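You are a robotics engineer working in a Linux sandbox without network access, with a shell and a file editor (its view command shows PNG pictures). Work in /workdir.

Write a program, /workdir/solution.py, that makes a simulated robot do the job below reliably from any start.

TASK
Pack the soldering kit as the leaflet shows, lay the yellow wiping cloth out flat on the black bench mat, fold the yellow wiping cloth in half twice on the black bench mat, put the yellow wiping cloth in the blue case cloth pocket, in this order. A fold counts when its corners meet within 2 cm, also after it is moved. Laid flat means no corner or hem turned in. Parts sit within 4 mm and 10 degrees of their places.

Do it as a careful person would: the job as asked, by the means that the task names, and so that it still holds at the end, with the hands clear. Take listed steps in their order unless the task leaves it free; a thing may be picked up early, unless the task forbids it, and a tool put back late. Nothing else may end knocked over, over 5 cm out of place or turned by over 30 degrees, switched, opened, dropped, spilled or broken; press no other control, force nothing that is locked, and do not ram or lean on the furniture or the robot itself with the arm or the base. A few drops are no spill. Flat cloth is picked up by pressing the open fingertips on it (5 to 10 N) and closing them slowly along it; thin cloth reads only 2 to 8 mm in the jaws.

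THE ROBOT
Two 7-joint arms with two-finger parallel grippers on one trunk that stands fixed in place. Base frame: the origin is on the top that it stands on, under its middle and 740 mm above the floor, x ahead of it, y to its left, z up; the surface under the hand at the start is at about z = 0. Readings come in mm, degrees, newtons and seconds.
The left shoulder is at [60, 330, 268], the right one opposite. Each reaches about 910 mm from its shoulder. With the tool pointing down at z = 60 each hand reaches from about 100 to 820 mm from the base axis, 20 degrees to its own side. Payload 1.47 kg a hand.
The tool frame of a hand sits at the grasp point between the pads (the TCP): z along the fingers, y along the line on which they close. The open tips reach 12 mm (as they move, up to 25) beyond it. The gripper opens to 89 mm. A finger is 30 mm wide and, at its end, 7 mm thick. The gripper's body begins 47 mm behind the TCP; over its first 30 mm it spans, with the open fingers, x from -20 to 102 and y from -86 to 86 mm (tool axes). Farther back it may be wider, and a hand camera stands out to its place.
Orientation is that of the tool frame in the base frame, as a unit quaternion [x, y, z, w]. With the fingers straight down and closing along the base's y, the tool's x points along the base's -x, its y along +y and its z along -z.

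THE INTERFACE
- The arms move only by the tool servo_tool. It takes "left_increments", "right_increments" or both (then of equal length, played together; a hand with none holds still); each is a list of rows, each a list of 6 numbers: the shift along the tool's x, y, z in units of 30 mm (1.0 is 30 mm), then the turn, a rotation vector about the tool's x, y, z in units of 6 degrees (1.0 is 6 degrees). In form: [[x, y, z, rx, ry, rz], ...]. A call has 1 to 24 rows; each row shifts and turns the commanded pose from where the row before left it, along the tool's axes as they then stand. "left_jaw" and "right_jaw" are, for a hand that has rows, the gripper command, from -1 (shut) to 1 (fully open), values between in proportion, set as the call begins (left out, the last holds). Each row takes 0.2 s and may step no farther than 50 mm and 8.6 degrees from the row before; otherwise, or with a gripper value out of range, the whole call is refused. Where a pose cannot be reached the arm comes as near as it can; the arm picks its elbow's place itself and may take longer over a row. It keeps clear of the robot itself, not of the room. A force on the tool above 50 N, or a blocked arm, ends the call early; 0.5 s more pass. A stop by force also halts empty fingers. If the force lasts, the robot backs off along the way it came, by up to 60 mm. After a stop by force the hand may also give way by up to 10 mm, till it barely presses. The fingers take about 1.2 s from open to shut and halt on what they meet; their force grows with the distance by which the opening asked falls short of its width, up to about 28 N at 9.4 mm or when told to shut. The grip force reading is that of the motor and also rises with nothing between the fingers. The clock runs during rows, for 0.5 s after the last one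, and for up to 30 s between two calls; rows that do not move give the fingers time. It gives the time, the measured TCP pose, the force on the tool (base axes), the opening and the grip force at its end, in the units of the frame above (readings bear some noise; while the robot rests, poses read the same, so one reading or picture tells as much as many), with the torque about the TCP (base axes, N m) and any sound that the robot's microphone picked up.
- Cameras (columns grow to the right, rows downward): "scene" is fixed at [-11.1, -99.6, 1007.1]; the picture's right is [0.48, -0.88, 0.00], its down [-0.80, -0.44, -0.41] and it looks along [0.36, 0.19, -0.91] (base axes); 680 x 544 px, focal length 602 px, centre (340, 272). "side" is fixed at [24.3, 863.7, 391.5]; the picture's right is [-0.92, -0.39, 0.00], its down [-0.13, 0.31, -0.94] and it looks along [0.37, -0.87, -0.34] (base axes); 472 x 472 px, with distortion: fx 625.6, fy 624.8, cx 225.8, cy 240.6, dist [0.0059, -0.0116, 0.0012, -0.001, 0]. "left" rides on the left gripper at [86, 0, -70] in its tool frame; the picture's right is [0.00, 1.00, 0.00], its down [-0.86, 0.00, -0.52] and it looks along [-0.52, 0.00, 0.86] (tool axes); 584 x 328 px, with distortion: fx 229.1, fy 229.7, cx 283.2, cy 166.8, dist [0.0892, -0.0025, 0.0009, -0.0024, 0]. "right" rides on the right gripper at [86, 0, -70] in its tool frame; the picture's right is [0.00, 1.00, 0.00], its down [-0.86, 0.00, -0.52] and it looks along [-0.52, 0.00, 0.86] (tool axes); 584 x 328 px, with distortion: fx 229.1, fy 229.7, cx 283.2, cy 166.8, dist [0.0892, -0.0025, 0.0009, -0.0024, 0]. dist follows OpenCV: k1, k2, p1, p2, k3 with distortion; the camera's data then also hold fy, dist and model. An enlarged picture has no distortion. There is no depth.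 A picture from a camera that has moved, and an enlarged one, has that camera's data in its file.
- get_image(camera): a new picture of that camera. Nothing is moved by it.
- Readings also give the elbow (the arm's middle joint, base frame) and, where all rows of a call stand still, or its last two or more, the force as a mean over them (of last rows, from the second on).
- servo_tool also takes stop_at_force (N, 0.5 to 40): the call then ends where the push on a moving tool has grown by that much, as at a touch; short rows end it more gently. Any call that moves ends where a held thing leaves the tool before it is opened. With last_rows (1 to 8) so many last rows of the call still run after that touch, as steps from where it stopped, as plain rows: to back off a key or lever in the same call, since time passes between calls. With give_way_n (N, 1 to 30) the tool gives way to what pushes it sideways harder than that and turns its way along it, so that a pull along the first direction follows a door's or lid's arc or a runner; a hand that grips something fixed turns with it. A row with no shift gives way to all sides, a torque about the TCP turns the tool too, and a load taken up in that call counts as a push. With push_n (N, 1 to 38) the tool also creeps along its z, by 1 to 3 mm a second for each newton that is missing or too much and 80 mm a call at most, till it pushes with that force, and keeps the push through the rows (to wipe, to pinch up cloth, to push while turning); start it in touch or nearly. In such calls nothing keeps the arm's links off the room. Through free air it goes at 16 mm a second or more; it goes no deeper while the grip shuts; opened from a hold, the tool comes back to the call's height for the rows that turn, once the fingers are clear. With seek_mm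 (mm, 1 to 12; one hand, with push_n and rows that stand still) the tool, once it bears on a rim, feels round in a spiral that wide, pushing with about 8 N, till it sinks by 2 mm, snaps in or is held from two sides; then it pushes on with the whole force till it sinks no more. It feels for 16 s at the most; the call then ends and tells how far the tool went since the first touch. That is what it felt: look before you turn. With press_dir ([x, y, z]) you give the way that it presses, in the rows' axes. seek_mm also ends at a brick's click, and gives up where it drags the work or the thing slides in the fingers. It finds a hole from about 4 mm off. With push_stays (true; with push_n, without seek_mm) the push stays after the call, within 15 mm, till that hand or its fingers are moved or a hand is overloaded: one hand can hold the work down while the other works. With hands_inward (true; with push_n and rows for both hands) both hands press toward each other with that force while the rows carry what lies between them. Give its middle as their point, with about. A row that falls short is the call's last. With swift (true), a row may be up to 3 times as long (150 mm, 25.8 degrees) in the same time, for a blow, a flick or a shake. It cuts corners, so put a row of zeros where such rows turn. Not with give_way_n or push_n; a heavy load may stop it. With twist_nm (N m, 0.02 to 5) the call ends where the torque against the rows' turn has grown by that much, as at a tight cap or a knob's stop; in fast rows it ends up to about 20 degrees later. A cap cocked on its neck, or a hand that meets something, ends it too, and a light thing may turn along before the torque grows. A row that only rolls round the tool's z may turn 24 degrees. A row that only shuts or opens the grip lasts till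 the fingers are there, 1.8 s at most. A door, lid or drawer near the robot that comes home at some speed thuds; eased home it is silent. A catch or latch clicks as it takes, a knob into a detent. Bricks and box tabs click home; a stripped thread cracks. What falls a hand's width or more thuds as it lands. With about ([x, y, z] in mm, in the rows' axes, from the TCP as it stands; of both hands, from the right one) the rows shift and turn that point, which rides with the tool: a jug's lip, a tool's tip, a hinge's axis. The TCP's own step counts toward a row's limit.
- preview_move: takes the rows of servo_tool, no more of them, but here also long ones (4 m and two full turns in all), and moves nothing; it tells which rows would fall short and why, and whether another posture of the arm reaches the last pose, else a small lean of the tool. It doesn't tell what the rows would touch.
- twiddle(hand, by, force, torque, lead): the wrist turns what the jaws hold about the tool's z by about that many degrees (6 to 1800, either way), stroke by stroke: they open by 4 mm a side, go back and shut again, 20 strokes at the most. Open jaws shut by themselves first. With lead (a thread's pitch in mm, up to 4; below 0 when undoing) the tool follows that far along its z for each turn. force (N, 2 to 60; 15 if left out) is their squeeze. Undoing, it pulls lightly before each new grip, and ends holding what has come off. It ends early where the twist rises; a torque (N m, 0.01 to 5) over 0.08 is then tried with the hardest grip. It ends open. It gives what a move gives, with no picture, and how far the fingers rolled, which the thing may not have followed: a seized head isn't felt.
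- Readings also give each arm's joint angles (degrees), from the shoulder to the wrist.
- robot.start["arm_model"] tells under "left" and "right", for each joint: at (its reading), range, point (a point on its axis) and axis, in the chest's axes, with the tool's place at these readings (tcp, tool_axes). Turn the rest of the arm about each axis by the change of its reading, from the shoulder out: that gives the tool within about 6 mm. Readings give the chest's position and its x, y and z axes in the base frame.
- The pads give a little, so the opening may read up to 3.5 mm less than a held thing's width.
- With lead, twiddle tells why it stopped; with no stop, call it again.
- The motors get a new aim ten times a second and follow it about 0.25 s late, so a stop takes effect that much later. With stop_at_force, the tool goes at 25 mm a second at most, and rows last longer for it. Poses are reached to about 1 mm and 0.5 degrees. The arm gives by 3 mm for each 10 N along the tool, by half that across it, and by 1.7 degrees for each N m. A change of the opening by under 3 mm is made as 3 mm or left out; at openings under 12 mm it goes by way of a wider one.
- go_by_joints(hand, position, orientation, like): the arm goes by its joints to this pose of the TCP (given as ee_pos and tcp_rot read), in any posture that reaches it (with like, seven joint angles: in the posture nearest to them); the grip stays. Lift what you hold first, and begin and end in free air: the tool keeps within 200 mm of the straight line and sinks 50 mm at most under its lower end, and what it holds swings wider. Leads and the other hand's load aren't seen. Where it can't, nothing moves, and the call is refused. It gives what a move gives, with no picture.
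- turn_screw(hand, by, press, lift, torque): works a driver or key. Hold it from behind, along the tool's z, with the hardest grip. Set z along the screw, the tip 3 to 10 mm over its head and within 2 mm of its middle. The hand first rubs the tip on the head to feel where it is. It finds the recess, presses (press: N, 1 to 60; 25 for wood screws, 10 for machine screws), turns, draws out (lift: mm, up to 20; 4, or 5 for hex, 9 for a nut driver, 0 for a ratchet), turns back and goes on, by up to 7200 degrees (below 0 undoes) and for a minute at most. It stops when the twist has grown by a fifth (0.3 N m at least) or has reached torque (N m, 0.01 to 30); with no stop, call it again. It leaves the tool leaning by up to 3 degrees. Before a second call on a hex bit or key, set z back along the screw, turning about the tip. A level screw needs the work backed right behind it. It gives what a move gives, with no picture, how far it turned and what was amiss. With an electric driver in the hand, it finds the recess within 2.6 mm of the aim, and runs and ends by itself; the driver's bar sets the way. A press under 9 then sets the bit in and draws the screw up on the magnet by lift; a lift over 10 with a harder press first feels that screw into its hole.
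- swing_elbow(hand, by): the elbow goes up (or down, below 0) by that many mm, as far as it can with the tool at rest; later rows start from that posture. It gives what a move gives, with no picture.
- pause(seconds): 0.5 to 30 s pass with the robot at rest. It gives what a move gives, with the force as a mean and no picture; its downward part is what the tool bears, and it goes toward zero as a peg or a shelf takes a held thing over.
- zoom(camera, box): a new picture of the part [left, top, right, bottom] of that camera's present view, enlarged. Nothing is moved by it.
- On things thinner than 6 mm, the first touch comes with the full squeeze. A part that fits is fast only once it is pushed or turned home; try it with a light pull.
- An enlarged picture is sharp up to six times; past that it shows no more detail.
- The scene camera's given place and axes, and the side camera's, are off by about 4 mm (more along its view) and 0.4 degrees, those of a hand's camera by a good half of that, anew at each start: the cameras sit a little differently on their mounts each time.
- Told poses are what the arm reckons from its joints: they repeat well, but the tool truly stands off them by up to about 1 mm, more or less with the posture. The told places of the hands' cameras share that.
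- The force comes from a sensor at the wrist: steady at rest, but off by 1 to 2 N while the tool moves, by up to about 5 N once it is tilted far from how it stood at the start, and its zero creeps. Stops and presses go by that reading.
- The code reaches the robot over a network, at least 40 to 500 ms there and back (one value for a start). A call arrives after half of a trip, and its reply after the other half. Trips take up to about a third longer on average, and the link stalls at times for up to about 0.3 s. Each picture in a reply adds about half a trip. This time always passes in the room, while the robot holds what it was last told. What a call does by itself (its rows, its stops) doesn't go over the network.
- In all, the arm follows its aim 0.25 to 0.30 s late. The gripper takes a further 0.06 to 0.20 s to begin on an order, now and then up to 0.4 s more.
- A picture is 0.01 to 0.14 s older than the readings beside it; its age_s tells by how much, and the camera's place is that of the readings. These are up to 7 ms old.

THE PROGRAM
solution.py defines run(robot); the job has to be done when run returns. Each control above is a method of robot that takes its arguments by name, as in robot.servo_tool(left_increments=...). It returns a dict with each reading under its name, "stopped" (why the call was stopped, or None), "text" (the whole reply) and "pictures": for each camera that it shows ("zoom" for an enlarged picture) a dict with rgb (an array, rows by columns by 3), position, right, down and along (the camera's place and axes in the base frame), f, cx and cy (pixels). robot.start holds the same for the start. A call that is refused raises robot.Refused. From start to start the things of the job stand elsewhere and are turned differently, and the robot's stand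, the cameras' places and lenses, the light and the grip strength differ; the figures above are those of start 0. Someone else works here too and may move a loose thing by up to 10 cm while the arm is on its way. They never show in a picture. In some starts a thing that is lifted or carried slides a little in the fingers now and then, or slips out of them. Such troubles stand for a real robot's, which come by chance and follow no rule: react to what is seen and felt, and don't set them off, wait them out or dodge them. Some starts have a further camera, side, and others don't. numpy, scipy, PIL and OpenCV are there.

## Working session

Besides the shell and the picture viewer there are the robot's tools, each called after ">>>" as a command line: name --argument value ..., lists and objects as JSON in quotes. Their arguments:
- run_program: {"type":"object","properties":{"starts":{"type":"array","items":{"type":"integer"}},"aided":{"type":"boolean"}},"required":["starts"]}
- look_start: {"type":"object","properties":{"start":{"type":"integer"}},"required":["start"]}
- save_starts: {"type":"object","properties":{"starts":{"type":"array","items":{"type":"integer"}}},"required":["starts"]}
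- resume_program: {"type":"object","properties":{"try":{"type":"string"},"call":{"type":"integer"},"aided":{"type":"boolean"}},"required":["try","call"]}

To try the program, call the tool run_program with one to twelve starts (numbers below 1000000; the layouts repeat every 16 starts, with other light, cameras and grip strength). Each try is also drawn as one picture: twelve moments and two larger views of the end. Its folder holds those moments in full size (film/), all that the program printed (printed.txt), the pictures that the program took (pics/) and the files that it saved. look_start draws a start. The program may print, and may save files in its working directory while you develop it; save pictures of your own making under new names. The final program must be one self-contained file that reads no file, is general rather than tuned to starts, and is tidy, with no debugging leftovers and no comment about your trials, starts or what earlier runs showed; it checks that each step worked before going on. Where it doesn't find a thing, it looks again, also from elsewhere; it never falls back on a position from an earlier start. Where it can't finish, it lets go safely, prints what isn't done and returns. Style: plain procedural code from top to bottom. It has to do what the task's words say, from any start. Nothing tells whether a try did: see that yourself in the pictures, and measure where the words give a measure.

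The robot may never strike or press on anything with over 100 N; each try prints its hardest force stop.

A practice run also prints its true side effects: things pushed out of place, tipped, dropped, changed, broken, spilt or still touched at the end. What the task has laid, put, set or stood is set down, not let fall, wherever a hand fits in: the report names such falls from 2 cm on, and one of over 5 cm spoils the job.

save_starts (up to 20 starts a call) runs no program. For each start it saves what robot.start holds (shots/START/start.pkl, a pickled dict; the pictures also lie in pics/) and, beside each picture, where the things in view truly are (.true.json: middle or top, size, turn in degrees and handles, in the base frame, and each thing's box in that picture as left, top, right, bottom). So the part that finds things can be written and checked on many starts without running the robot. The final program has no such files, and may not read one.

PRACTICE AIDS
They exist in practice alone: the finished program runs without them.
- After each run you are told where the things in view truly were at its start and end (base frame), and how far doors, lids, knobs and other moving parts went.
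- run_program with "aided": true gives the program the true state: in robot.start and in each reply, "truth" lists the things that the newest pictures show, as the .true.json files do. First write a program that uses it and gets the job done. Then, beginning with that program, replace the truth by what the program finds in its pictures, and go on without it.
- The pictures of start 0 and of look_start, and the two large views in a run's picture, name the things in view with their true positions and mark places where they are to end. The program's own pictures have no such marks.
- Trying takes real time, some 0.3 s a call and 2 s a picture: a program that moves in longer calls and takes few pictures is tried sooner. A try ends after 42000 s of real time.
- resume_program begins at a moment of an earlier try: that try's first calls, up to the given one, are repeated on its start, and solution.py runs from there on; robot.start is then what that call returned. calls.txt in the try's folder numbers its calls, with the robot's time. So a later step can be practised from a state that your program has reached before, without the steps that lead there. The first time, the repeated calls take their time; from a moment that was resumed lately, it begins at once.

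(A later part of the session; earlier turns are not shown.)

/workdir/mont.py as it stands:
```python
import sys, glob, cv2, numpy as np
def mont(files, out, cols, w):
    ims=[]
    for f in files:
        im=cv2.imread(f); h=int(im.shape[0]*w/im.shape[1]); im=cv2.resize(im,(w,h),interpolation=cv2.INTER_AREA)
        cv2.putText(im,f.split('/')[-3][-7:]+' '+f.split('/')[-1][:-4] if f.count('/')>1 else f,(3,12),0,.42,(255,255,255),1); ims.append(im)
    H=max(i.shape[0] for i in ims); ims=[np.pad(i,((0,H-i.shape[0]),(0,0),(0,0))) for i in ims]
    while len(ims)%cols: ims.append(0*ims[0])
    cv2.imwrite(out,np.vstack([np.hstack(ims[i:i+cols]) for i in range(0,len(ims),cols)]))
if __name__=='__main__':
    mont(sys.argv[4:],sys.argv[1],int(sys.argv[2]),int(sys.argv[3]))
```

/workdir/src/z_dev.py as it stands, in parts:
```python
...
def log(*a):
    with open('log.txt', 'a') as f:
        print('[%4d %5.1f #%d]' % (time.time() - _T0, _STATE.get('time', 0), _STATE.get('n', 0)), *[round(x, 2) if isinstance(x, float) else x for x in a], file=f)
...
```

>>> run_program --starts '[0,17,34,52,70,87,105,122]' --aided true

```text
start 0: the program ran to its end; ended at 243 s after 98 calls; force stops 2, the hardest at 56 N; side effects: none; picture: runs/016_start0/film.png
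truly, at the start (base frame, mm): orange gas can middle [416.0, -84.0, 55.0], turned -84.0 degrees; heat gel bottle middle [418.0, 152.0, 40.0], turned -45.0 degrees; red fitting brush middle [262.0, 80.0, 13.0], turned -93.0 degrees; blue fitting brush middle [235.0, 25.0, 13.0], turned -85.0 degrees; small flux tin middle [388.0, 42.0, 18.0], turned 101.0 degrees; green solder reel middle [335.0, 143.0, 23.0], turned 116.0 degrees; red tape spool middle [408.0, -26.0, 14.0], turned -177.0 degrees; brown abrasive block middle [288.0, -53.0, 15.0], turned -81.0 degrees; small olive box middle [221.0, 145.0, 16.0], turned 37.0 degrees; yellow wiping cloth middle [309.0, -221.0, 6.0], its own corners [[175.0, -148.0, 3.0], [168.0, -327.0, 1.0], [441.0, -354.0, 1.0], [446.0, -119.0, 4.0]], 64% lying open; black bench mat top [322.0, 0.0, 2.0], turned 90.0 degrees; blue case cloth pocket top [431.0, 330.0, 4.0], turned 90.0 degrees; soldering kit leaflet middle [595.0, -10.0, 133.0], turned -90.0 degrees; yellow pipe tail middle [363.0, -386.0, 49.0], turned 90.0 degrees; blue pipe tail middle [311.0, -386.0, 49.0], turned 90.0 degrees; blue soldering case middle [345.0, 330.0, 19.0], turned -90.0 degrees
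truly, at the end (base frame, mm): orange gas can middle [219.0, 533.0, 53.0], turned -89.0 degrees; heat gel bottle middle [306.0, 522.0, 17.0], turned -114.0 degrees; red fitting brush middle [411.0, 550.0, 26.0], turned -92.0 degrees; blue fitting brush middle [438.0, 516.0, 26.0], turned -101.0 degrees; small flux tin middle [329.0, 582.0, 26.0], turned 174.0 degrees; green solder reel middle [345.0, 150.0, 23.0], turned 126.0 degrees; red tape spool middle [675.0, 583.0, 21.0], turned 138.0 degrees; brown abrasive block middle [403.0, 482.0, 13.0], turned -74.0 degrees; small olive box middle [369.0, 550.0, 14.0], turned 46.0 degrees; yellow wiping cloth middle [334.0, 70.0, 12.0], its own corners [[231.0, 100.0, 3.0], [332.0, -37.0, 3.0], [399.0, 18.0, 27.0], [394.0, 118.0, 5.0]], 37% lying open; black bench mat top [322.0, 0.0, 2.0], turned 90.0 degrees; blue case cloth pocket top [431.0, 330.0, 4.0], turned 90.0 degrees; yellow pipe tail middle [363.0, -386.0, 49.0], turned 90.0 degrees; blue pipe tail middle [311.0, -386.0, 49.0], turned 90.0 degrees; red pipe tail middle [259.0, -386.0, 49.0], turned 90.0 degrees; blue soldering case middle [345.0, 330.0, 19.0], turned -90.0 degrees

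start 17: the program ran to its end; ended at 208 s after 98 calls; force stops 0; side effects: none; picture: runs/016_start17/film.png
truly, at the start (base frame, mm): orange gas can middle [440.0, -15.0, 55.0], turned 139.0 degrees; heat gel bottle middle [247.0, -41.0, 40.0], turned -171.0 degrees; red fitting brush middle [275.0, 75.0, 13.0], turned -90.0 degrees; blue fitting brush middle [287.0, 25.0, 13.0], turned -93.0 degrees; small flux tin middle [424.0, 114.0, 18.0], turned -41.0 degrees; green solder reel middle [228.0, 134.0, 23.0], turned 167.0 degrees; red tape spool middle [327.0, 138.0, 14.0], turned 10.0 degrees; brown abrasive block middle [147.0, 41.0, 15.0], turned 78.0 degrees; small olive box middle [148.0, 140.0, 16.0], turned -98.0 degrees; yellow wiping cloth middle [303.0, -232.0, 9.0], its own corners [[169.0, -156.0, 3.0], [162.0, -336.0, 1.0], [434.0, -363.0, 1.0], [440.0, -128.0, 3.0]], 64% lying open; black bench mat top [323.0, 0.0, 2.0], turned 90.0 degrees; blue case cloth pocket top [431.0, 330.0, 4.0], turned 90.0 degrees; blue soldering case middle [345.0, 330.0, 19.0], turned -90.0 degrees; soldering kit leaflet middle [595.0, -10.0, 133.0], turned -90.0 degrees; yellow pipe tail middle [363.0, -386.0, 49.0], turned 90.0 degrees; blue pipe tail middle [311.0, -386.0, 49.0], turned 90.0 degrees
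truly, at the end (base frame, mm): orange gas can middle [128.0, 602.0, 20.0], turned 121.0 degrees; heat gel bottle middle [249.0, 615.0, 17.0], turned -43.0 degrees; red fitting brush middle [419.0, 463.0, 11.0], turned 87.0 degrees; blue fitting brush middle [430.0, 519.0, 11.0], turned -79.0 degrees; small flux tin middle [395.0, 333.0, 20.0], turned 44.0 degrees; green solder reel middle [281.0, 526.0, 21.0], turned 173.0 degrees; red tape spool middle [382.0, 549.0, 12.0], turned -5.0 degrees; brown abrasive block middle [351.0, 523.0, 16.0], turned 98.0 degrees; small olive box middle [321.0, 534.0, 14.0], turned -82.0 degrees; yellow wiping cloth middle [329.0, 75.0, 12.0], its own corners [[201.0, 122.0, 3.0], [311.0, -24.0, 3.0], [450.0, 114.0, 33.0], [417.0, 133.0, 4.0]], 34% lying open; black bench mat top [323.0, 0.0, 2.0], turned 90.0 degrees; blue case cloth pocket top [431.0, 330.0, 4.0], turned 90.0 degrees; blue pipe tail middle [311.0, -386.0, 49.0], turned 90.0 degrees; yellow pipe tail middle [363.0, -386.0, 49.0], turned 90.0 degrees; red pipe tail middle [259.0, -386.0, 49.0], turned 90.0 degrees; green pipe tail middle [207.0, -386.0, 49.0], turned 90.0 degrees

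start 34: the program ran to its end; ended at 214 s after 101 calls; force stops 0; side effects: none; picture: runs/016_start34/film.png
truly, at the start (base frame, mm): orange gas can middle [353.0, -46.0, 55.0], turned 63.0 degrees; heat gel bottle middle [300.0, 157.0, 40.0], turned 151.0 degrees; red fitting brush middle [269.0, 68.0, 13.0], turned -103.0 degrees; blue fitting brush middle [240.0, -13.0, 13.0], turned -92.0 degrees; small flux tin middle [386.0, 68.0, 18.0], turned -91.0 degrees; green solder reel middle [393.0, 159.0, 23.0], turned 167.0 degrees; red tape spool middle [424.0, -3.0, 14.0], turned -36.0 degrees; brown abrasive block middle [174.0, -62.0, 15.0], turned -7.0 degrees; small olive box middle [197.0, 145.0, 16.0], turned -27.0 degrees; yellow wiping cloth middle [309.0, -221.0, 6.0], its own corners [[175.0, -148.0, 3.0], [168.0, -327.0, 1.0], [441.0, -354.0, 1.0], [446.0, -119.0, 4.0]], 64% lying open; black bench mat top [322.0, 0.0, 2.0], turned 90.0 degrees; blue case cloth pocket top [431.0, 330.0, 4.0], turned 90.0 degrees; soldering kit leaflet middle [595.0, -10.0, 133.0], turned -90.0 degrees; yellow pipe tail middle [363.0, -386.0, 49.0], turned 90.0 degrees; blue pipe tail middle [311.0, -386.0, 49.0], turned 90.0 degrees; blue soldering case middle [345.0, 330.0, 19.0], turned -90.0 degrees
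truly, at the end (base frame, mm): orange gas can middle [224.0, 521.0, 53.0], turned 42.0 degrees; heat gel bottle middle [292.0, 721.0, 17.0], turned -93.0 degrees; red fitting brush middle [433.0, 564.0, 11.0], turned -79.0 degrees; blue fitting brush middle [444.0, 534.0, 55.0], turned -92.0 degrees; small flux tin middle [415.0, 587.0, 25.0], turned 31.0 degrees; green solder reel middle [288.0, 549.0, 21.0], turned -146.0 degrees; red tape spool middle [497.0, 534.0, 20.0], turned -120.0 degrees; brown abrasive block middle [396.0, 530.0, 29.0], turned 5.0 degrees; small olive box middle [335.0, 527.0, 14.0], turned -15.0 degrees; yellow wiping cloth middle [249.0, 80.0, 19.0], its own corners [[208.0, 115.0, 3.0], [258.0, 28.0, 29.0], [272.0, 79.0, 37.0], [267.0, 132.0, 19.0]], 15% lying open; black bench mat top [322.0, 0.0, 2.0], turned 90.0 degrees; blue case cloth pocket top [431.0, 330.0, 4.0], turned 90.0 degrees; blue pipe tail middle [311.0, -386.0, 49.0], turned 90.0 degrees; yellow pipe tail middle [363.0, -386.0, 49.0], turned 90.0 degrees; red pipe tail middle [259.0, -386.0, 49.0], turned 90.0 degrees; green pipe tail middle [207.0, -386.0, 49.0], turned 90.0 degrees

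start 52: the program ran to its end; ended at 217 s after 98 calls; force stops 2, the hardest at 65 N; side effects: none; picture: runs/016_start52/film.png
truly, at the start (base frame, mm): orange gas can middle [437.0, 115.0, 55.0], turned 47.0 degrees; heat gel bottle middle [234.0, 137.0, 40.0], turned 13.0 degrees; red fitting brush middle [278.0, 68.0, 13.0], turned -98.0 degrees; blue fitting brush middle [273.0, 4.0, 13.0], turned -80.0 degrees; small flux tin middle [424.0, -73.0, 18.0], turned 137.0 degrees; green solder reel middle [349.0, 143.0, 23.0], turned -91.0 degrees; red tape spool middle [253.0, -90.0, 14.0], turned -122.0 degrees; brown abrasive block middle [158.0, 26.0, 15.0], turned -56.0 degrees; small olive box middle [383.0, 38.0, 16.0], turned 100.0 degrees; yellow wiping cloth middle [309.0, -221.0, 6.0], its own corners [[175.0, -148.0, 3.0], [168.0, -327.0, 1.0], [441.0, -354.0, 1.0], [446.0, -119.0, 4.0]], 64% lying open; black bench mat top [322.0, 0.0, 2.0], turned 90.0 degrees; blue case cloth pocket top [431.0, 330.0, 4.0], turned 90.0 degrees; soldering kit leaflet middle [595.0, -10.0, 133.0], turned -90.0 degrees; yellow pipe tail middle [363.0, -386.0, 49.0], turned 90.0 degrees; blue soldering case middle [345.0, 330.0, 19.0], turned -90.0 degrees; blue pipe tail middle [311.0, -386.0, 49.0], turned 90.0 degrees
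truly, at the end (base frame, mm): orange gas can middle [172.0, 519.0, 20.0], turned 129.0 degrees; heat gel bottle middle [245.0, 615.0, 17.0], turned 131.0 degrees; red fitting brush middle [432.0, 518.0, 11.0], turned 105.0 degrees; blue fitting brush middle [444.0, 497.0, 11.0], turned 13.0 degrees; small flux tin middle [346.0, 534.0, 25.0], turned 95.0 degrees; green solder reel middle [279.0, 533.0, 21.0], turned -89.0 degrees; red tape spool middle [425.0, 463.0, 20.0], turned 121.0 degrees; brown abrasive block middle [423.0, 569.0, 15.0], turned -77.0 degrees; small olive box middle [344.0, 536.0, 65.0], turned 105.0 degrees; yellow wiping cloth middle [222.0, 12.0, 9.0], its own corners [[178.0, 113.0, 3.0], [188.0, -128.0, 3.0], [230.0, -150.0, 11.0], [237.0, 110.0, 16.0]], 33% lying open; black bench mat top [322.0, 0.0, 2.0], turned 90.0 degrees; blue case cloth pocket top [431.0, 330.0, 4.0], turned 90.0 degrees; blue pipe tail middle [311.0, -386.0, 49.0], turned 90.0 degrees; yellow pipe tail middle [363.0, -386.0, 49.0], turned 90.0 degrees; red pipe tail middle [259.0, -386.0, 49.0], turned 90.0 degrees; green pipe tail middle [207.0, -386.0, 49.0], turned 90.0 degrees

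start 70: the program ran to its end; ended at 218 s after 105 calls; force stops 3, the hardest at 53 N; side effects: none; picture: runs/016_start70/film.png
truly, at the start (base frame, mm): orange gas can middle [426.0, -42.0, 55.0], turned -14.0 degrees; heat gel bottle middle [400.0, 42.0, 40.0], turned 58.0 degrees; red fitting brush middle [299.0, 77.0, 13.0], turned -91.0 degrees; blue fitting brush middle [295.0, 28.0, 13.0], turned -90.0 degrees; small flux tin middle [338.0, -61.0, 18.0], turned -90.0 degrees; green solder reel middle [388.0, 146.0, 23.0], turned -134.0 degrees; red tape spool middle [233.0, -70.0, 14.0], turned 8.0 degrees; brown abrasive block middle [169.0, -12.0, 15.0], turned 106.0 degrees; small olive box middle [293.0, 140.0, 16.0], turned -148.0 degrees; yellow wiping cloth middle [309.0, -221.0, 6.0], its own corners [[175.0, -148.0, 3.0], [167.0, -327.0, 1.0], [441.0, -354.0, 1.0], [446.0, -120.0, 4.0]], 64% lying open; black bench mat top [322.0, 0.0, 2.0], turned 90.0 degrees; blue case cloth pocket top [431.0, 330.0, 4.0], turned 90.0 degrees; soldering kit leaflet middle [595.0, -10.0, 133.0], turned -90.0 degrees; blue soldering case middle [345.0, 330.0, 19.0], turned -90.0 degrees; yellow pipe tail middle [363.0, -386.0, 49.0], turned 90.0 degrees; blue pipe tail middle [311.0, -386.0, 49.0], turned 90.0 degrees
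truly, at the end (base frame, mm): orange gas can middle [232.0, 531.0, 53.0], turned -29.0 degrees; heat gel bottle middle [249.0, 486.0, 17.0], turned 151.0 degrees; red fitting brush middle [486.0, 468.0, 11.0], turned -69.0 degrees; blue fitting brush middle [438.0, 530.0, 37.0], turned -88.0 degrees; small flux tin middle [422.0, 560.0, 16.0], turned -58.0 degrees; green solder reel middle [297.0, 530.0, 21.0], turned -124.0 degrees; red tape spool middle [507.0, 602.0, 15.0], turned -20.0 degrees; brown abrasive block middle [394.0, 527.0, 31.0], turned 120.0 degrees; small olive box middle [348.0, 531.0, 14.0], turned -171.0 degrees; yellow wiping cloth middle [317.0, 62.0, 11.0], its own corners [[183.0, 140.0, 3.0], [312.0, -64.0, 3.0], [298.0, 35.0, 37.0], [447.0, 149.0, 5.0]], 42% lying open; black bench mat top [322.0, 0.0, 2.0], turned 90.0 degrees; blue case cloth pocket top [432.0, 330.0, 4.0], turned 90.0 degrees; blue pipe tail middle [311.0, -386.0, 49.0], turned 90.0 degrees; yellow pipe tail middle [363.0, -386.0, 49.0], turned 90.0 degrees; red pipe tail middle [259.0, -386.0, 49.0], turned 90.0 degrees; green pipe tail middle [207.0, -386.0, 49.0], turned 90.0 degrees

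start 87: the program ran to its end; ended at 216 s after 102 calls; force stops 0; side effects: none; picture: runs/016_start87/film.png
truly, at the start (base frame, mm): orange gas can middle [412.0, 37.0, 55.0], turned 143.0 degrees; heat gel bottle middle [316.0, 139.0, 40.0], turned -6.0 degrees; red fitting brush middle [275.0, 75.0, 13.0], turned -90.0 degrees; blue fitting brush middle [299.0, 27.0, 13.0], turned -87.0 degrees; small flux tin middle [343.0, -44.0, 18.0], turned 78.0 degrees; green solder reel middle [194.0, 127.0, 23.0], turned 86.0 degrees; red tape spool middle [417.0, 113.0, 14.0], turned -161.0 degrees; brown abrasive block middle [213.0, -64.0, 15.0], turned -103.0 degrees; small olive box middle [252.0, 148.0, 16.0], turned -88.0 degrees; yellow wiping cloth middle [321.0, -236.0, 10.0], its own corners [[188.0, -158.0, 3.0], [180.0, -338.0, 1.0], [453.0, -365.0, 1.0], [459.0, -132.0, 3.0]], 64% lying open; black bench mat top [322.0, 0.0, 2.0], turned 90.0 degrees; blue case cloth pocket top [431.0, 330.0, 4.0], turned 90.0 degrees; soldering kit leaflet middle [595.0, -10.0, 133.0], turned -90.0 degrees; yellow pipe tail middle [363.0, -386.0, 49.0], turned 90.0 degrees; blue soldering case middle [345.0, 330.0, 19.0], turned -90.0 degrees
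truly, at the end (base frame, mm): orange gas can middle [125.0, 551.0, 20.0], turned 138.0 degrees; heat gel bottle middle [413.0, 479.0, 17.0], turned 137.0 degrees; red fitting brush middle [416.0, 523.0, 25.0], turned -91.0 degrees; blue fitting brush middle [445.0, 551.0, 23.0], turned -83.0 degrees; small flux tin middle [252.0, 531.0, 16.0], turned 68.0 degrees; green solder reel middle [191.0, 492.0, 23.0], turned -158.0 degrees; red tape spool middle [379.0, 534.0, 12.0], turned 167.0 degrees; brown abrasive block middle [346.0, 524.0, 16.0], turned -86.0 degrees; small olive box middle [302.0, 533.0, 16.0], turned -102.0 degrees; yellow wiping cloth middle [330.0, 56.0, 9.0], its own corners [[206.0, 88.0, 3.0], [310.0, -90.0, 3.0], [426.0, 145.0, 17.0], [407.0, 132.0, 3.0]], 45% lying open; black bench mat top [322.0, 0.0, 2.0], turned 90.0 degrees; blue case cloth pocket top [431.0, 330.0, 4.0], turned 90.0 degrees; blue pipe tail middle [311.0, -386.0, 49.0], turned 90.0 degrees; yellow pipe tail middle [363.0, -386.0, 49.0], turned 90.0 degrees; red pipe tail middle [259.0, -386.0, 49.0], turned 90.0 degrees; green pipe tail middle [207.0, -386.0, 49.0], turned 90.0 degrees

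start 105: the program ran to its end; ended at 230 s after 103 calls; force stops 2, the hardest at 50 N; side effects: none; picture: runs/016_start105/film.png
truly, at the start (base frame, mm): orange gas can middle [422.0, 76.0, 55.0], turned -108.0 degrees; heat gel bottle middle [442.0, 143.0, 40.0], turned -30.0 degrees; red fitting brush middle [272.0, 73.0, 13.0], turned -88.0 degrees; blue fitting brush middle [283.0, 17.0, 13.0], turned -102.0 degrees; small flux tin middle [434.0, -56.0, 18.0], turned -84.0 degrees; green solder reel middle [345.0, 158.0, 23.0], turned -143.0 degrees; red tape spool middle [342.0, -101.0, 14.0], turned 2.0 degrees; brown abrasive block middle [157.0, -32.0, 15.0], turned 14.0 degrees; small olive box middle [204.0, 136.0, 16.0], turned -97.0 degrees; yellow wiping cloth middle [309.0, -221.0, 6.0], its own corners [[175.0, -148.0, 3.0], [168.0, -327.0, 1.0], [441.0, -354.0, 1.0], [446.0, -119.0, 4.0]], 64% lying open; black bench mat top [322.0, 0.0, 2.0], turned 90.0 degrees; blue case cloth pocket top [431.0, 330.0, 4.0], turned 90.0 degrees; soldering kit leaflet middle [595.0, -10.0, 133.0], turned -90.0 degrees; blue soldering case middle [345.0, 330.0, 19.0], turned -90.0 degrees; yellow pipe tail middle [363.0, -386.0, 49.0], turned 90.0 degrees; blue pipe tail middle [311.0, -386.0, 49.0], turned 90.0 degrees
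truly, at the end (base frame, mm): orange gas can middle [181.0, 527.0, 20.0], turned -85.0 degrees; heat gel bottle middle [315.0, 472.0, 17.0], turned 88.0 degrees; red fitting brush middle [461.0, 587.0, 11.0], turned 64.0 degrees; blue fitting brush middle [434.0, 533.0, 26.0], turned -103.0 degrees; small flux tin middle [305.0, 534.0, 16.0], turned -102.0 degrees; green solder reel middle [307.0, 582.0, 23.0], turned 174.0 degrees; red tape spool middle [406.0, 582.0, 20.0], turned -68.0 degrees; brown abrasive block middle [374.0, 519.0, 13.0], turned 16.0 degrees; small olive box middle [257.0, 148.0, 16.0], turned -108.0 degrees; yellow wiping cloth middle [241.0, 3.0, 12.0], its own corners [[190.0, 133.0, 6.0], [198.0, -133.0, 3.0], [194.0, -132.0, 8.0], [308.0, 14.0, 3.0]], 35% lying open; black bench mat top [322.0, 0.0, 2.0], turned 90.0 degrees; blue case cloth pocket top [431.0, 330.0, 4.0], turned 90.0 degrees; blue pipe tail middle [311.0, -386.0, 49.0], turned 90.0 degrees; yellow pipe tail middle [363.0, -386.0, 49.0], turned 90.0 degrees; red pipe tail middle [259.0, -386.0, 49.0], turned 90.0 degrees; green pipe tail middle [207.0, -386.0, 49.0], turned 90.0 degrees

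start 122: the program ran to its end; ended at 233 s after 105 calls; force stops 2, the hardest at 50 N; side effects: none; picture: runs/016_start122/film.png
truly, at the start (base frame, mm): orange gas can middle [400.0, 23.0, 55.0], turned 100.0 degrees; heat gel bottle middle [413.0, 119.0, 40.0], turned 48.0 degrees; red fitting brush middle [272.0, 64.0, 13.0], turned -105.0 degrees; blue fitting brush middle [273.0, -33.0, 13.0], turned -107.0 degrees; small flux tin middle [423.0, -58.0, 18.0], turned -27.0 degrees; green solder reel middle [290.0, 146.0, 23.0], turned 38.0 degrees; red tape spool middle [149.0, 45.0, 14.0], turned -128.0 degrees; brown abrasive block middle [146.0, -36.0, 15.0], turned 162.0 degrees; small olive box middle [182.0, 160.0, 16.0], turned 69.0 degrees; yellow wiping cloth middle [309.0, -221.0, 6.0], its own corners [[175.0, -148.0, 3.0], [168.0, -327.0, 1.0], [441.0, -354.0, 1.0], [446.0, -119.0, 4.0]], 64% lying open; black bench mat top [322.0, 0.0, 2.0], turned 90.0 degrees; blue case cloth pocket top [431.0, 330.0, 4.0], turned 90.0 degrees; blue soldering case middle [345.0, 330.0, 19.0], turned -90.0 degrees; yellow pipe tail middle [363.0, -386.0, 49.0], turned 90.0 degrees; soldering kit leaflet middle [595.0, -10.0, 133.0], turned -90.0 degrees; blue pipe tail middle [311.0, -386.0, 49.0], turned 90.0 degrees
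truly, at the end (base frame, mm): orange gas can middle [139.0, 522.0, 20.0], turned 90.0 degrees; heat gel bottle middle [209.0, 522.0, 38.0], turned 47.0 degrees; red fitting brush middle [412.0, 487.0, 11.0], turned 83.0 degrees; blue fitting brush middle [439.0, 528.0, 30.0], turned -118.0 degrees; small flux tin middle [293.0, 547.0, 16.0], turned -46.0 degrees; green solder reel middle [248.0, 531.0, 21.0], turned 56.0 degrees; red tape spool middle [446.0, 556.0, 12.0], turned -128.0 degrees; brown abrasive block middle [383.0, 558.0, 28.0], turned 177.0 degrees; small olive box middle [335.0, 558.0, 14.0], turned 87.0 degrees; yellow wiping cloth middle [248.0, -14.0, 12.0], its own corners [[201.0, 74.0, 3.0], [190.0, -123.0, 3.0], [230.0, -160.0, 4.0], [363.0, -14.0, 8.0]], 38% lying open; black bench mat top [322.0, 0.0, 2.0], turned 90.0 degrees; blue case cloth pocket top [431.0, 330.0, 4.0], turned 90.0 degrees; blue pipe tail middle [311.0, -386.0, 49.0], turned 90.0 degrees; yellow pipe tail middle [363.0, -386.0, 49.0], turned 90.0 degrees; red pipe tail middle [259.0, -386.0, 49.0], turned 90.0 degrees; green pipe tail middle [207.0, -386.0, 49.0], turned 90.0 degrees
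```

```bash
cd /workdir; cat > cl.sh <<'E'
#!/bin/sh
# cl.sh RUN starts... : compact cloth log
r=$1; shift
for s in "$@"; do echo "== $s"; sed -e "s/'centre': \[[^]]*\], //; s/'own_corners'://; s/'lies_open'://; s/'top_z'://; s/array//g; s/  */ /g; s/[{}']//g; s/^\[ *[0-9]* */[/" runs/${r}_start$s/log.txt | grep -v -e '^.* start ' | cut -c1-${W:-170}; done
E
chmod +x cl.sh; ./cl.sh 016 0 17 34 52 | grep -v swing; ls runs/016_start17/pics
```

```text
== 0
[160.1 #57] pinch [(2.4, 3.4), (1.9, 9.2)] [(2.4, 3.9, [0.1, 0.0, 6.8], ([ 423.7, -334.6, 26.4, -89.9, -0. , 0.6])), (1.9, 8.8, [-0.6, -0.8, 6.6], ([ 429.7, -140.4, 29.5,
[162.3 #58] OFF None left: ([-1.1, 2. , -5.2, -0. , 0.3, 0.5]), right: ([-0.6, -1. , -2.6, -0.2, 0.1, -0.4])
[168.2 #62] hanging  309.0, [[180, 133, 85], [159, -79, 39], [177, -129, 291], [170, 105, 249]], 0.23
[178.2 #65] OFF stopped in row 6 (right hand): the held thing left the tool; the commanded pose is now the measured one left: ([-0.7, -0.5, 0.2, 0. , 0.3, 0. ]), right: (
[178.2 #66] laid  53.0, [[207, 102, 3], [177, -95, 3], [429, -126, 4], [394, 117, 5]], 0.67
[186.0 #70] flat  56.0, [[207, 101, 3], [177, -95, 3], [426, -129, 6], [395, 119, 6]], 0.67
[193.0 #73] OFF stopped in row 7 (left hand): the force on the tool passed its limit at 56 N (the readings are from after the stop); the commanded pose is now the measure
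[197.9 #76] pinch [(0.0, 22.6), (0.0, 22.9)] [(0.0, 22.7, [-0.3, -0.4, 0.2], ([383.4, 89. , 52.1, 89.7, 0.8, -0.5])), (0.0, 22.7, [-2.6, -1.7, 9.4], ([ 407.5, -113.4, 28.
[202.8 #79] over  51.0, [[213, 102, 3], [177, -95, 3], [422, -129, 3], [395, 118, 5]], 0.67
[208.2 #81] OFF None left: ([ 3.7, -2. , -0.9, -1.4, 0.4, -1.4]), right: ([-3.7, -0.5, -0.5, -1.4, 0.1, -1.3])
[208.2 #82] released  51.0, [[231, 100, 3], [178, -94, 3], [422, -129, 3], [395, 118, 5]], 0.66
[212.2 #83] OFF None left: ([-3.8, -1.5, 6.1, 7.3, 1.4, 4. ]), right: ([10.3, 36.6, 26.7, 8.4, -5.3, 1.6])
[212.2 #84] fold 1  51.0, [[231, 100, 3], [178, -94, 3], [422, -129, 3], [395, 118, 5]], 0.66
[228.9 #90] pinch [(3.5, 5.9)] [(3.5, 5.2, [-1.1, -0.8, 7.7], ([356.6, -94.2, 28.1, 0.1, -0.1, -0.5]))] None
[228.9 #91] pinched 2  49.0, [[231, 100, 3], [184, -97, 3], [423, -130, 3], [394, 118, 4]], 0.64
[239.1 #96] released 2  41.0, [[231, 100, 3], [332, -37, 3], [399, 18, 27], [394, 118, 5]], 0.37
[242.7 #98] fold 2  41.0, [[231, 100, 3], [332, -37, 3], [399, 18, 27], [394, 118, 5]], 0.37
== 17
[137.8 #57] pinch [(2.0, 5.4), (3.5, 11.5)] [(2.0, 5.6, [-0.4, 0.0, 7.0], ([ 416.6, -343.2, 26.1, -89.7, 0.2, 0.4])), (3.5, 12.5, [1.3, -0.2, 6.7], ([ 425.1, -149.6, 30.6
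[140.5 #58] OFF None left: ([-1.7, 2.5, -5.2, 0.3, -0. , 0.4]), right: ([-0.8, -0.1, -3.6, -0.2, -0.2, -0.2])
[145.9 #62] hanging  311.0, [[175, 135, 67], [146, -100, 37], [177, -129, 290], [182, 117, 267]], 0.18
[155.0 #65] OFF stopped in row 6 (right hand): the held thing left the tool; the commanded pose is now the measured one left: ([ 0.1, 0.5, 1.2, 0.2, -0.1, 0.1]), right: (
[155.0 #66] laid  38.0, [[195, 128, 3], [177, -117, 3], [431, -127, 3], [414, 129, 4]], 0.69
[161.1 #70] flat  38.0, [[194, 128, 3], [177, -117, 3], [431, -127, 5], [401, 130, 3]], 0.69
[171.8 #76] pinch [(2.0, 27.7), (0.0, 22.3)] [(2.0, 27.7, [-0.4, 2.2, 8.5], ([384.2, 112.6, 30.2, 90.2, 0.4, -0.2])), (0.0, 23.1, [-0.7, -0.2, 6.7], ([ 413.8, -109.9, 27.
[174.6 #79] over  45.0, [[201, 122, 3], [177, -113, 3], [432, -127, 3], [417, 133, 3]], 0.67
[178.5 #82] released  44.0, [[201, 122, 3], [177, -113, 3], [432, -127, 3], [416, 133, 4]], 0.67
[181.3 #84] fold 1  44.0, [[201, 122, 3], [177, -113, 3], [432, -127, 3], [416, 133, 4]], 0.67
[196.4 #90] pinch [(2.3, 10.3)] [(2.3, 10.7, [-0.8, 2.0, 11.6], ([361.2, -96.5, 27.8, 0. , 0.1, -0.2]))] None
[196.4 #91] pinched 2  39.0, [[201, 122, 3], [181, -115, 3], [432, -127, 3], [416, 133, 4]], 0.65
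[204.7 #96] released 2  38.0, [[201, 122, 3], [311, -24, 3], [450, 114, 33], [417, 133, 4]], 0.34
[207.4 #98] fold 2  38.0, [[201, 122, 3], [311, -24, 3], [450, 114, 33], [417, 133, 4]], 0.34
== 34
[144.3 #60] pinch [(1.6, 28.0), (3.5, 28.3)] [(1.6, 28.0, [-0.1, 0.7, 5.6], ([ 424.3, -335.4, 26.1, -90.1, -0.1, 0.2])), (3.5, 27.8, [-2.5, 1.2, 8.4], ([ 429.9, -140.8, 3
[146.2 #61] OFF None left: ([-0.2, 1.9, -5.6, 0.3, -0.1, 0.3]), right: ([-1.3, -0.4, -1.4, 0.1, -0.2, -0.3])
[151.6 #65] hanging  314.0, [[166, 123, 74], [148, -95, 40], [177, -130, 295], [194, 122, 260]], 0.2
[159.9 #69] laid  41.0, [[206, 118, 3], [180, -123, 3], [438, -131, 3], [447, 146, 9]], 0.75
[166.9 #73] flat  40.0, [[206, 118, 3], [181, -123, 3], [438, -129, 3], [446, 148, 4]], 0.76
[177.3 #79] pinch [(2.4, 28.1), (5.1, 18.4)] [(2.4, 28.2, [-0.4, 0.2, 7.6], ([429.5, 129.7, 29.8, -0.5, -0.5, -0.5])), (5.1, 18.5, [-2.8, 1.0, 7.9], ([ 419.2, -109.5, 29.
[182.0 #82] over  35.0, [[205, 117, 2], [185, -124, 3], [228, -104, 9], [244, 113, 33]], 0.3
[186.9 #84] OFF None left: ([-0.6, 0.4, -3.4, 0. , 0. , 0. ]), right: ([-0.3, 0.4, -2.5, 0. , 0. , 0. ])
[186.9 #85] released  40.0, [[206, 116, 3], [185, -124, 3], [220, -104, 5], [250, 145, 31]], 0.32
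[189.7 #87] fold 1  40.0, [[206, 116, 3], [185, -124, 3], [220, -104, 5], [250, 145, 31]], 0.32
[201.4 #93] pinch [(9.6, 25.0)] [(9.6, 25.4, [0.0, 1.4, 10.7], ([258.9, -86.6, 28.5, -0. , -0.2, -0.6]))] None
[201.4 #94] pinched 2  44.0, [[209, 116, 3], [185, -125, 3], [229, -108, 6], [267, 128, 31]], 0.3
[210.9 #98] OFF None left: ([-2.2, 0. , -5.8, -0. , 0.2, 0.6])
[210.9 #99] released 2  55.0, [[208, 115, 3], [258, 28, 29], [272, 79, 37], [267, 132, 19]], 0.15
[213.5 #101] fold 2  55.0, [[208, 115, 3], [258, 28, 29], [272, 79, 37], [267, 132, 19]], 0.15
== 52
[139.6 #57] pinch [(1.5, 27.7), (2.7, 27.6)] [(1.5, 27.6, [0.1, 0.2, 6.7], ([ 424.2, -334.4, 25.8, -89.7, 0.2, 0.4])), (2.7, 27.5, [-2.0, 1.7, 7.9], ([ 430.5, -139.4, 29.
[141.7 #58] OFF None left: ([-1.8, 0.8, -4.3, -0.1, 0.3, 0.3]), right: ([-1.8, -0.4, -3.3, -0.2, 0.2, -0.3])
[147.2 #62] hanging  313.0, [[155, 134, 73], [161, -107, 47], [175, -133, 297], [193, 116, 260]], 0.2
[155.8 #66] laid  23.0, [[177, 114, 5], [186, -126, 3], [440, -133, 4], [427, 136, 6]], 0.78
[162.3 #70] flat  24.0, [[177, 114, 5], [186, -126, 3], [438, -134, 6], [426, 137, 7]], 0.79
[177.6 #76] pinch [(3.6, 4.9), (2.4, 27.8)] [(3.6, 4.5, [0.8, -0.8, 5.6], ([409. , 118.5, 29.5, -0.3, -0. , -0.5])), (2.4, 27.3, [-1.3, 1.3, 6.7], ([ 419.9, -115.4, 28.4,
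[183.0 #79] over  61.0, [[178, 114, 3], [188, -128, 3], [194, -122, 42], [233, 99, 16]], 0.32
[187.1 #82] released  53.0, [[178, 113, 3], [188, -128, 3], [230, -147, 14], [235, 114, 16]], 0.33
[191.5 #84] fold 1  53.0, [[178, 113, 3], [188, -128, 3], [230, -147, 14], [235, 114, 16]], 0.33
[207.2 #90] pinch [(2.0, 3.8)] [(2.0, 3.7, [-1.0, -0.4, 14.8], ([ 265. , -122.3, 28.8, 0.2, -0.1, -1.1]))] None
[207.2 #91] pinched 2  53.0, [[178, 113, 3], [188, -128, 3], [229, -150, 13], [237, 109, 16]], 0.33
[212.9 #96] released 2  53.0, [[178, 113, 3], [188, -128, 3], [230, -150, 11], [237, 110, 16]], 0.33
[216.4 #98] fold 2  53.0, [[178, 113, 3], [188, -128, 3], [230, -150, 11], [237, 110, 16]], 0.33
000_left.json
000_left.png
000_right.json
000_right.png
000_scene.json
000_scene.png
000_side.json
000_side.png
002_scene.json
002_scene.png
003_scene.json
003_scene.png
068_zoom.json
068_zoom.png
082_zoom.json
082_zoom.png
083_zoom.json
083_zoom.png
088_left.json
088_left.png
093_zoom.json
093_zoom.png
103_zoom.json
103_zoom.png
104_left.json
104_left.png
107_left.json
107_left.png
109_zoom.json
109_zoom.png
118_left.json
118_left.png
120_zoom.json
120_zoom.png
123_left.json
123_left.png
126_zoom.json
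126_zoom.png
```

```bash
cd /workdir && for s in 17 34 52 105; do ls runs/016_start$s/pics/*zoom.png | head -3; done > /tmp/f.txt; python3 mont.py v/m1.png 3 430 $(cat /tmp/f.txt); W=130 ./cl.sh 016 70 87 105 122 | grep -v -e swing -e OFF
```

```text
== 70
[137.5 #57] pinch [(1.9, 4.4), (4.3, 7.1)] [(1.9, 4.4, [-0.3, -0.7, 6.7], ([ 423.9, -334.4, 26.4, -90. , 0.2, 0.4])), (4.3, 7.5, [
[144.6 #62] hanging  315.0, [[156, 122, 87], [129, -90, 41], [177, -129, 291], [188, 121, 293]], 0.21
[152.8 #66] laid  33.0, [[183, 140, 3], [176, -114, 3], [430, -126, 3], [453, 124, 3]], 0.71
[159.8 #71] flat  32.0, [[183, 140, 3], [176, -114, 3], [417, -127, 3], [451, 125, 3]], 0.71
[171.4 #78] pinch [(2.5, 28.0), (0.0, 23.4)] [(2.5, 27.7, [0.0, -0.6, 1.1], ([ 399.6, -108.7, 29.4, 0.3, -0.3, -0.2])), (0.0, 22.4
[176.0 #81] over  34.0, [[183, 140, 3], [312, -64, 3], [466, 96, 19], [447, 132, 3]], 0.43
[180.5 #85] released  34.0, [[183, 140, 3], [312, -64, 3], [482, 117, 20], [444, 135, 3]], 0.44
[185.8 #88] fold 1  34.0, [[183, 140, 3], [312, -64, 3], [482, 117, 20], [444, 135, 3]], 0.44
[205.2 #96] pinch [(1.9, 27.9), (0.0, 22.9)] [(1.9, 28.3, [-2.6, -0.6, 7.0], ([442.9, 108.4, 32. , 269.9, -11.8, 0. ])), (0.0, 23.
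[205.2 #97] pinched 2  35.0, [[183, 140, 3], [311, -62, 3], [460, 104, 17], [447, 145, 3]], 0.44
[215.0 #103] released 2  37.0, [[183, 140, 3], [312, -64, 3], [298, 35, 37], [447, 149, 5]], 0.42
[217.9 #105] fold 2  37.0, [[183, 140, 3], [312, -64, 3], [298, 35, 37], [447, 149, 5]], 0.42
== 87
[135.9 #57] pinch [(2.4, 3.3), (2.4, 27.9)] [(2.4, 2.8, [-0.4, -0.1, 7.9], ([ 435.2, -346.1, 26.4, -89.8, 0.4, 0.1])), (2.4, 28.0,
[142.9 #62] hanging  310.0, [[202, 93, 71], [189, -121, 49], [176, -133, 295], [187, 111, 270]], 0.19
[150.9 #66] laid  31.0, [[207, 87, 3], [187, -116, 3], [439, -134, 3], [420, 133, 7]], 0.71
[156.8 #70] flat  33.0, [[207, 87, 3], [187, -116, 3], [441, -134, 3], [407, 132, 3]], 0.72
[173.2 #77] pinch [(3.5, 4.1), (0.0, 23.0)] [(3.5, 4.2, [-0.1, -1.0, 5.4], ([ 423.8, -116.6, 28.8, 0. , 0. , -0.6])), (0.0, 22.9, 
[177.8 #80] over  37.0, [[207, 87, 3], [298, -96, 3], [423, 119, 9], [407, 132, 3]], 0.45
[181.2 #83] released  38.0, [[206, 88, 3], [298, -95, 3], [429, 127, 12], [407, 132, 3]], 0.45
[186.1 #86] fold 1  38.0, [[206, 88, 3], [298, -95, 3], [429, 127, 12], [407, 132, 3]], 0.45
[208.8 #94] pinch [(4.3, 7.3), (0.8, 1.4)] [(4.3, 6.7, [1.6, 0.2, 9.8], ([398.8, 112.1, 32.5, 270.4, -12. , 0.6])), (0.8, 1.6, [-4
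[208.8 #95] pinched 2  34.0, [[206, 88, 3], [310, -90, 3], [420, 129, 8], [407, 132, 2]], 0.44
[213.2 #100] released 2  36.0, [[206, 88, 3], [310, -90, 3], [426, 145, 17], [407, 132, 3]], 0.45
[216.2 #102] fold 2  36.0, [[206, 88, 3], [310, -90, 3], [426, 145, 17], [407, 132, 3]], 0.45
== 105
[147.3 #58] pinch [(2.1, 5.9), (2.3, 27.5)] [(2.1, 5.0, [0.1, -0.1, 6.0], ([ 424.3, -334.6, 26.2, -90.1, 0.1, 0.4])), (2.3, 28.3, 
[154.4 #63] hanging  314.0, [[169, 126, 76], [149, -88, 39], [178, -126, 291], [195, 114, 261]], 0.19
[162.7 #67] laid  46.0, [[190, 131, 11], [178, -123, 3], [431, -125, 3], [448, 151, 17]], 0.74
[169.2 #71] flat  40.0, [[190, 133, 3], [178, -123, 3], [432, -125, 3], [446, 159, 4]], 0.75
[186.1 #78] pinch [(0.8, 1.0), (0.0, 0.0)] [(0.8, 1.5, [2.2, 1.3, 8.7], ([ 420.1, -105.7, 28.7, 90.5, -0.1, -1.1])), (0.0, 0.1, [-
[187.4 #81] over  40.0, [[190, 133, 3], [178, -124, 3], [431, -125, 3], [446, 159, 4]], 0.75
[191.1 #84] released  40.0, [[190, 133, 3], [178, -124, 3], [431, -125, 3], [446, 159, 4]], 0.75
[196.5 #87] fold 1  40.0, [[190, 133, 3], [178, -124, 3], [431, -125, 3], [446, 159, 4]], 0.75
[216.3 #95] pinch [(5.7, 28.0), (2.3, 27.8)] [(5.7, 27.8, [-3.8, 2.7, 11.1], ([418.3, -0.6, 31.6, 269.8, -12.2, -0.1])), (2.3, 27.
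[216.3 #96] pinched 2  36.0, [[190, 133, 7], [197, -133, 3], [412, -118, 2], [446, 159, 4]], 0.72
[226.1 #101] released 2  47.0, [[190, 133, 6], [198, -133, 3], [194, -132, 8], [308, 14, 3]], 0.35
[229.3 #103] fold 2  47.0, [[190, 133, 6], [198, -133, 3], [194, -132, 8], [308, 14, 3]], 0.35
== 122
[146.0 #57] pinch [(1.5, 27.8), (3.0, 5.5)] [(1.5, 28.1, [-0.1, -0.1, 5.7], ([ 424.2, -334.4, 26.6, -90.3, -0.1, 0.2])), (3.0, 5.5
[153.2 #62] hanging  311.0, [[180, 61, 72], [175, -110, 44], [175, -133, 294], [167, 121, 262]], 0.19
[161.3 #66] laid  32.0, [[201, 74, 3], [185, -120, 3], [439, -133, 3], [415, 129, 19]], 0.66
[168.5 #71] flat  34.0, [[201, 74, 3], [185, -120, 3], [439, -134, 3], [412, 135, 14]], 0.67
[185.4 #78] pinch [(0.0, 22.8), (2.7, 7.0)] [(0.0, 23.5, [-2.5, 0.5, 6.5], ([ 422.1, -116.4, 28.4, 89.7, 0.6, -0.5])), (2.7, 6.7, 
[186.6 #81] over  56.0, [[201, 74, 3], [202, -109, 44], [430, -142, 3], [412, 135, 14]], 0.65
[191.2 #85] released  34.0, [[201, 74, 3], [177, -120, 3], [430, -142, 3], [412, 135, 14]], 0.69
[196.6 #88] fold 1  34.0, [[201, 74, 3], [177, -120, 3], [430, -142, 3], [412, 135, 14]], 0.69
[219.6 #96] pinch [(2.3, 28.0), (3.0, 4.6)] [(2.3, 27.7, [2.5, 2.0, 12.3], ([402.3, -20.9, 30.2, 270.1, -12. , 0.8])), (3.0, 4.9, 
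[219.6 #97] pinched 2  34.0, [[201, 74, 3], [194, -124, 3], [433, -140, 3], [412, 134, 14]], 0.62
[230.0 #103] released 2  43.0, [[201, 74, 3], [190, -123, 3], [230, -160, 4], [363, -14, 8]], 0.38
[233.2 #105] fold 2  43.0, [[201, 74, 3], [190, -123, 3], [230, -160, 4], [363, -14, 8]], 0.38
```

View /workdir/v/m1.png

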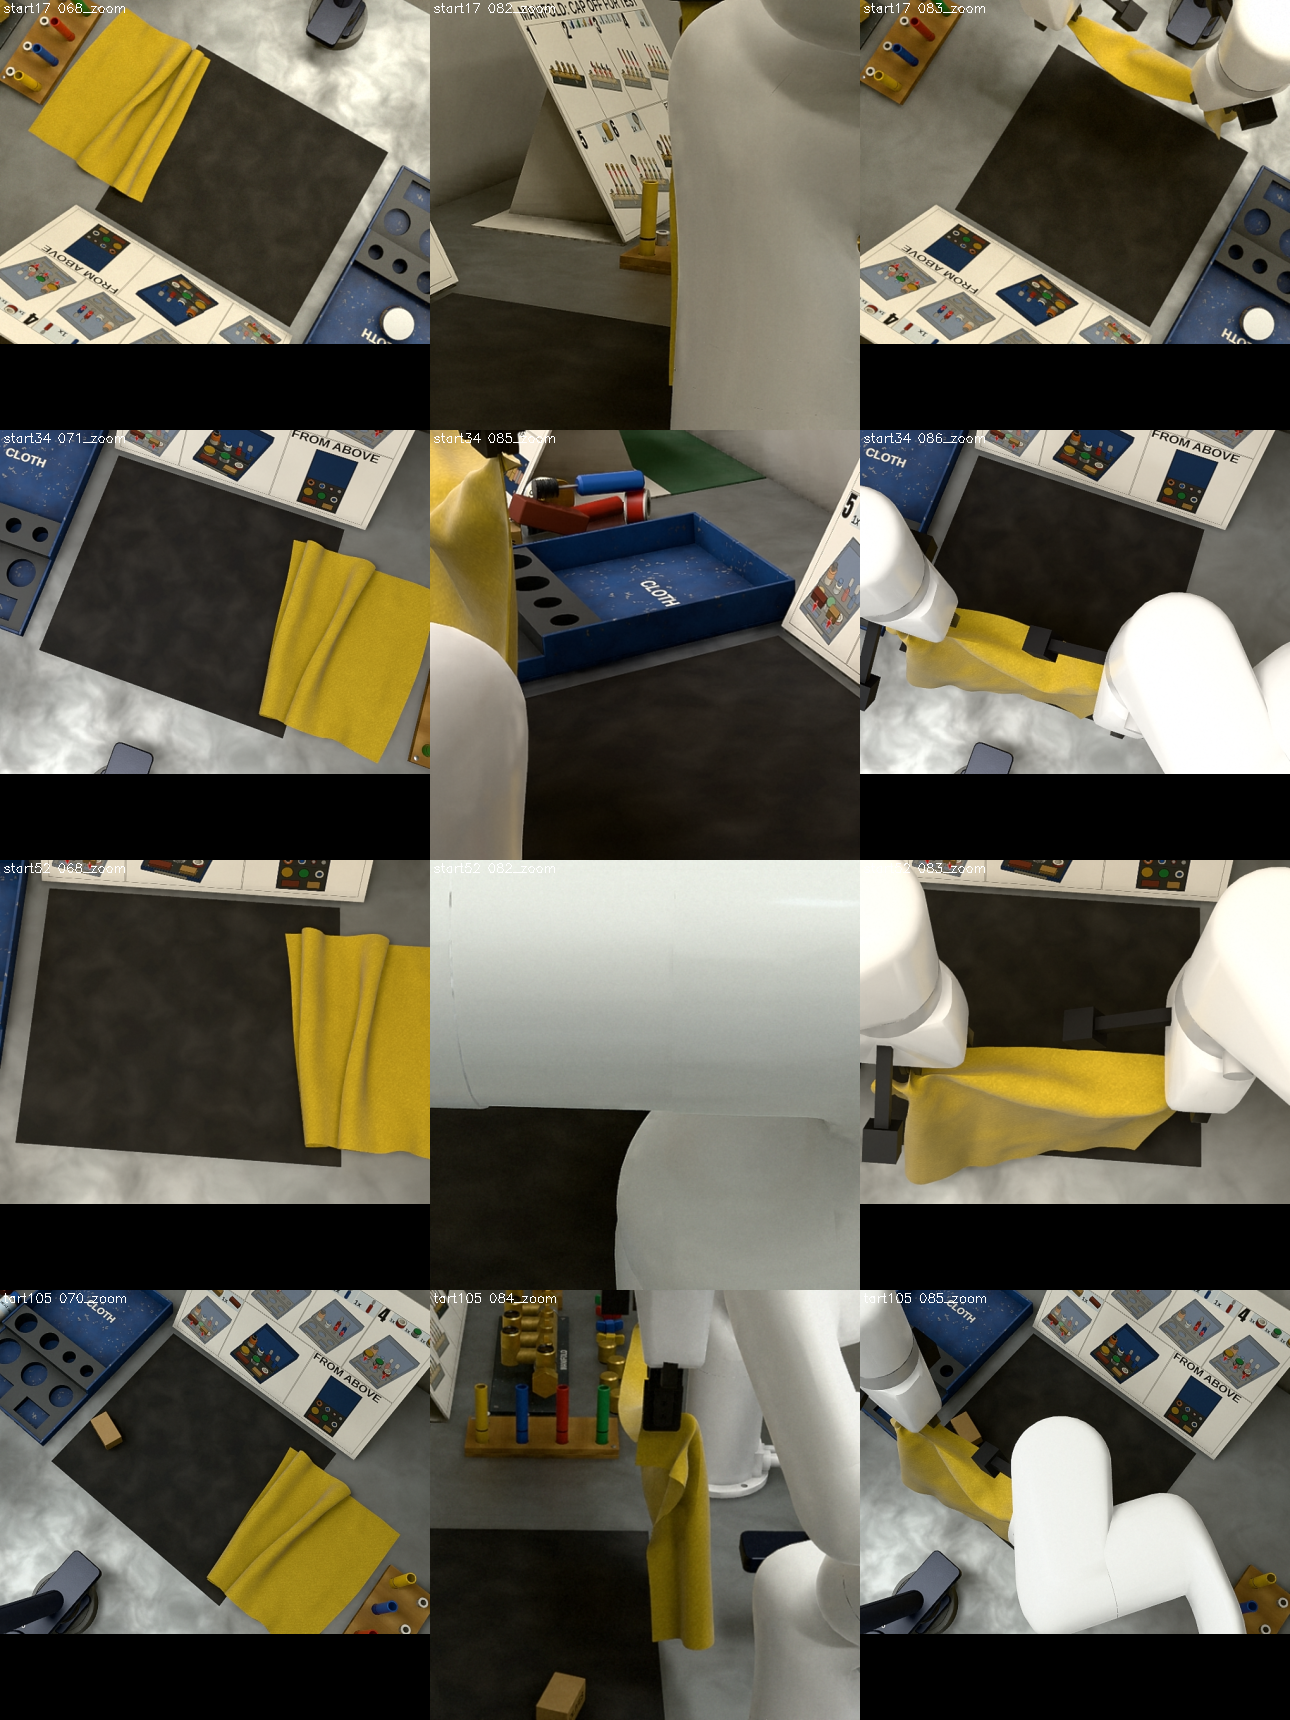

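```bash
cd /workdir && for s in 0 17 34 52 70 87 105 122; do ls runs/016_start$s/pics/*zoom.png | sed -n 4p; done > /tmp/f.txt; python3 mont.py v/m1.png 4 380 $(cat /tmp/f.txt)
```

```text
(no output)
```

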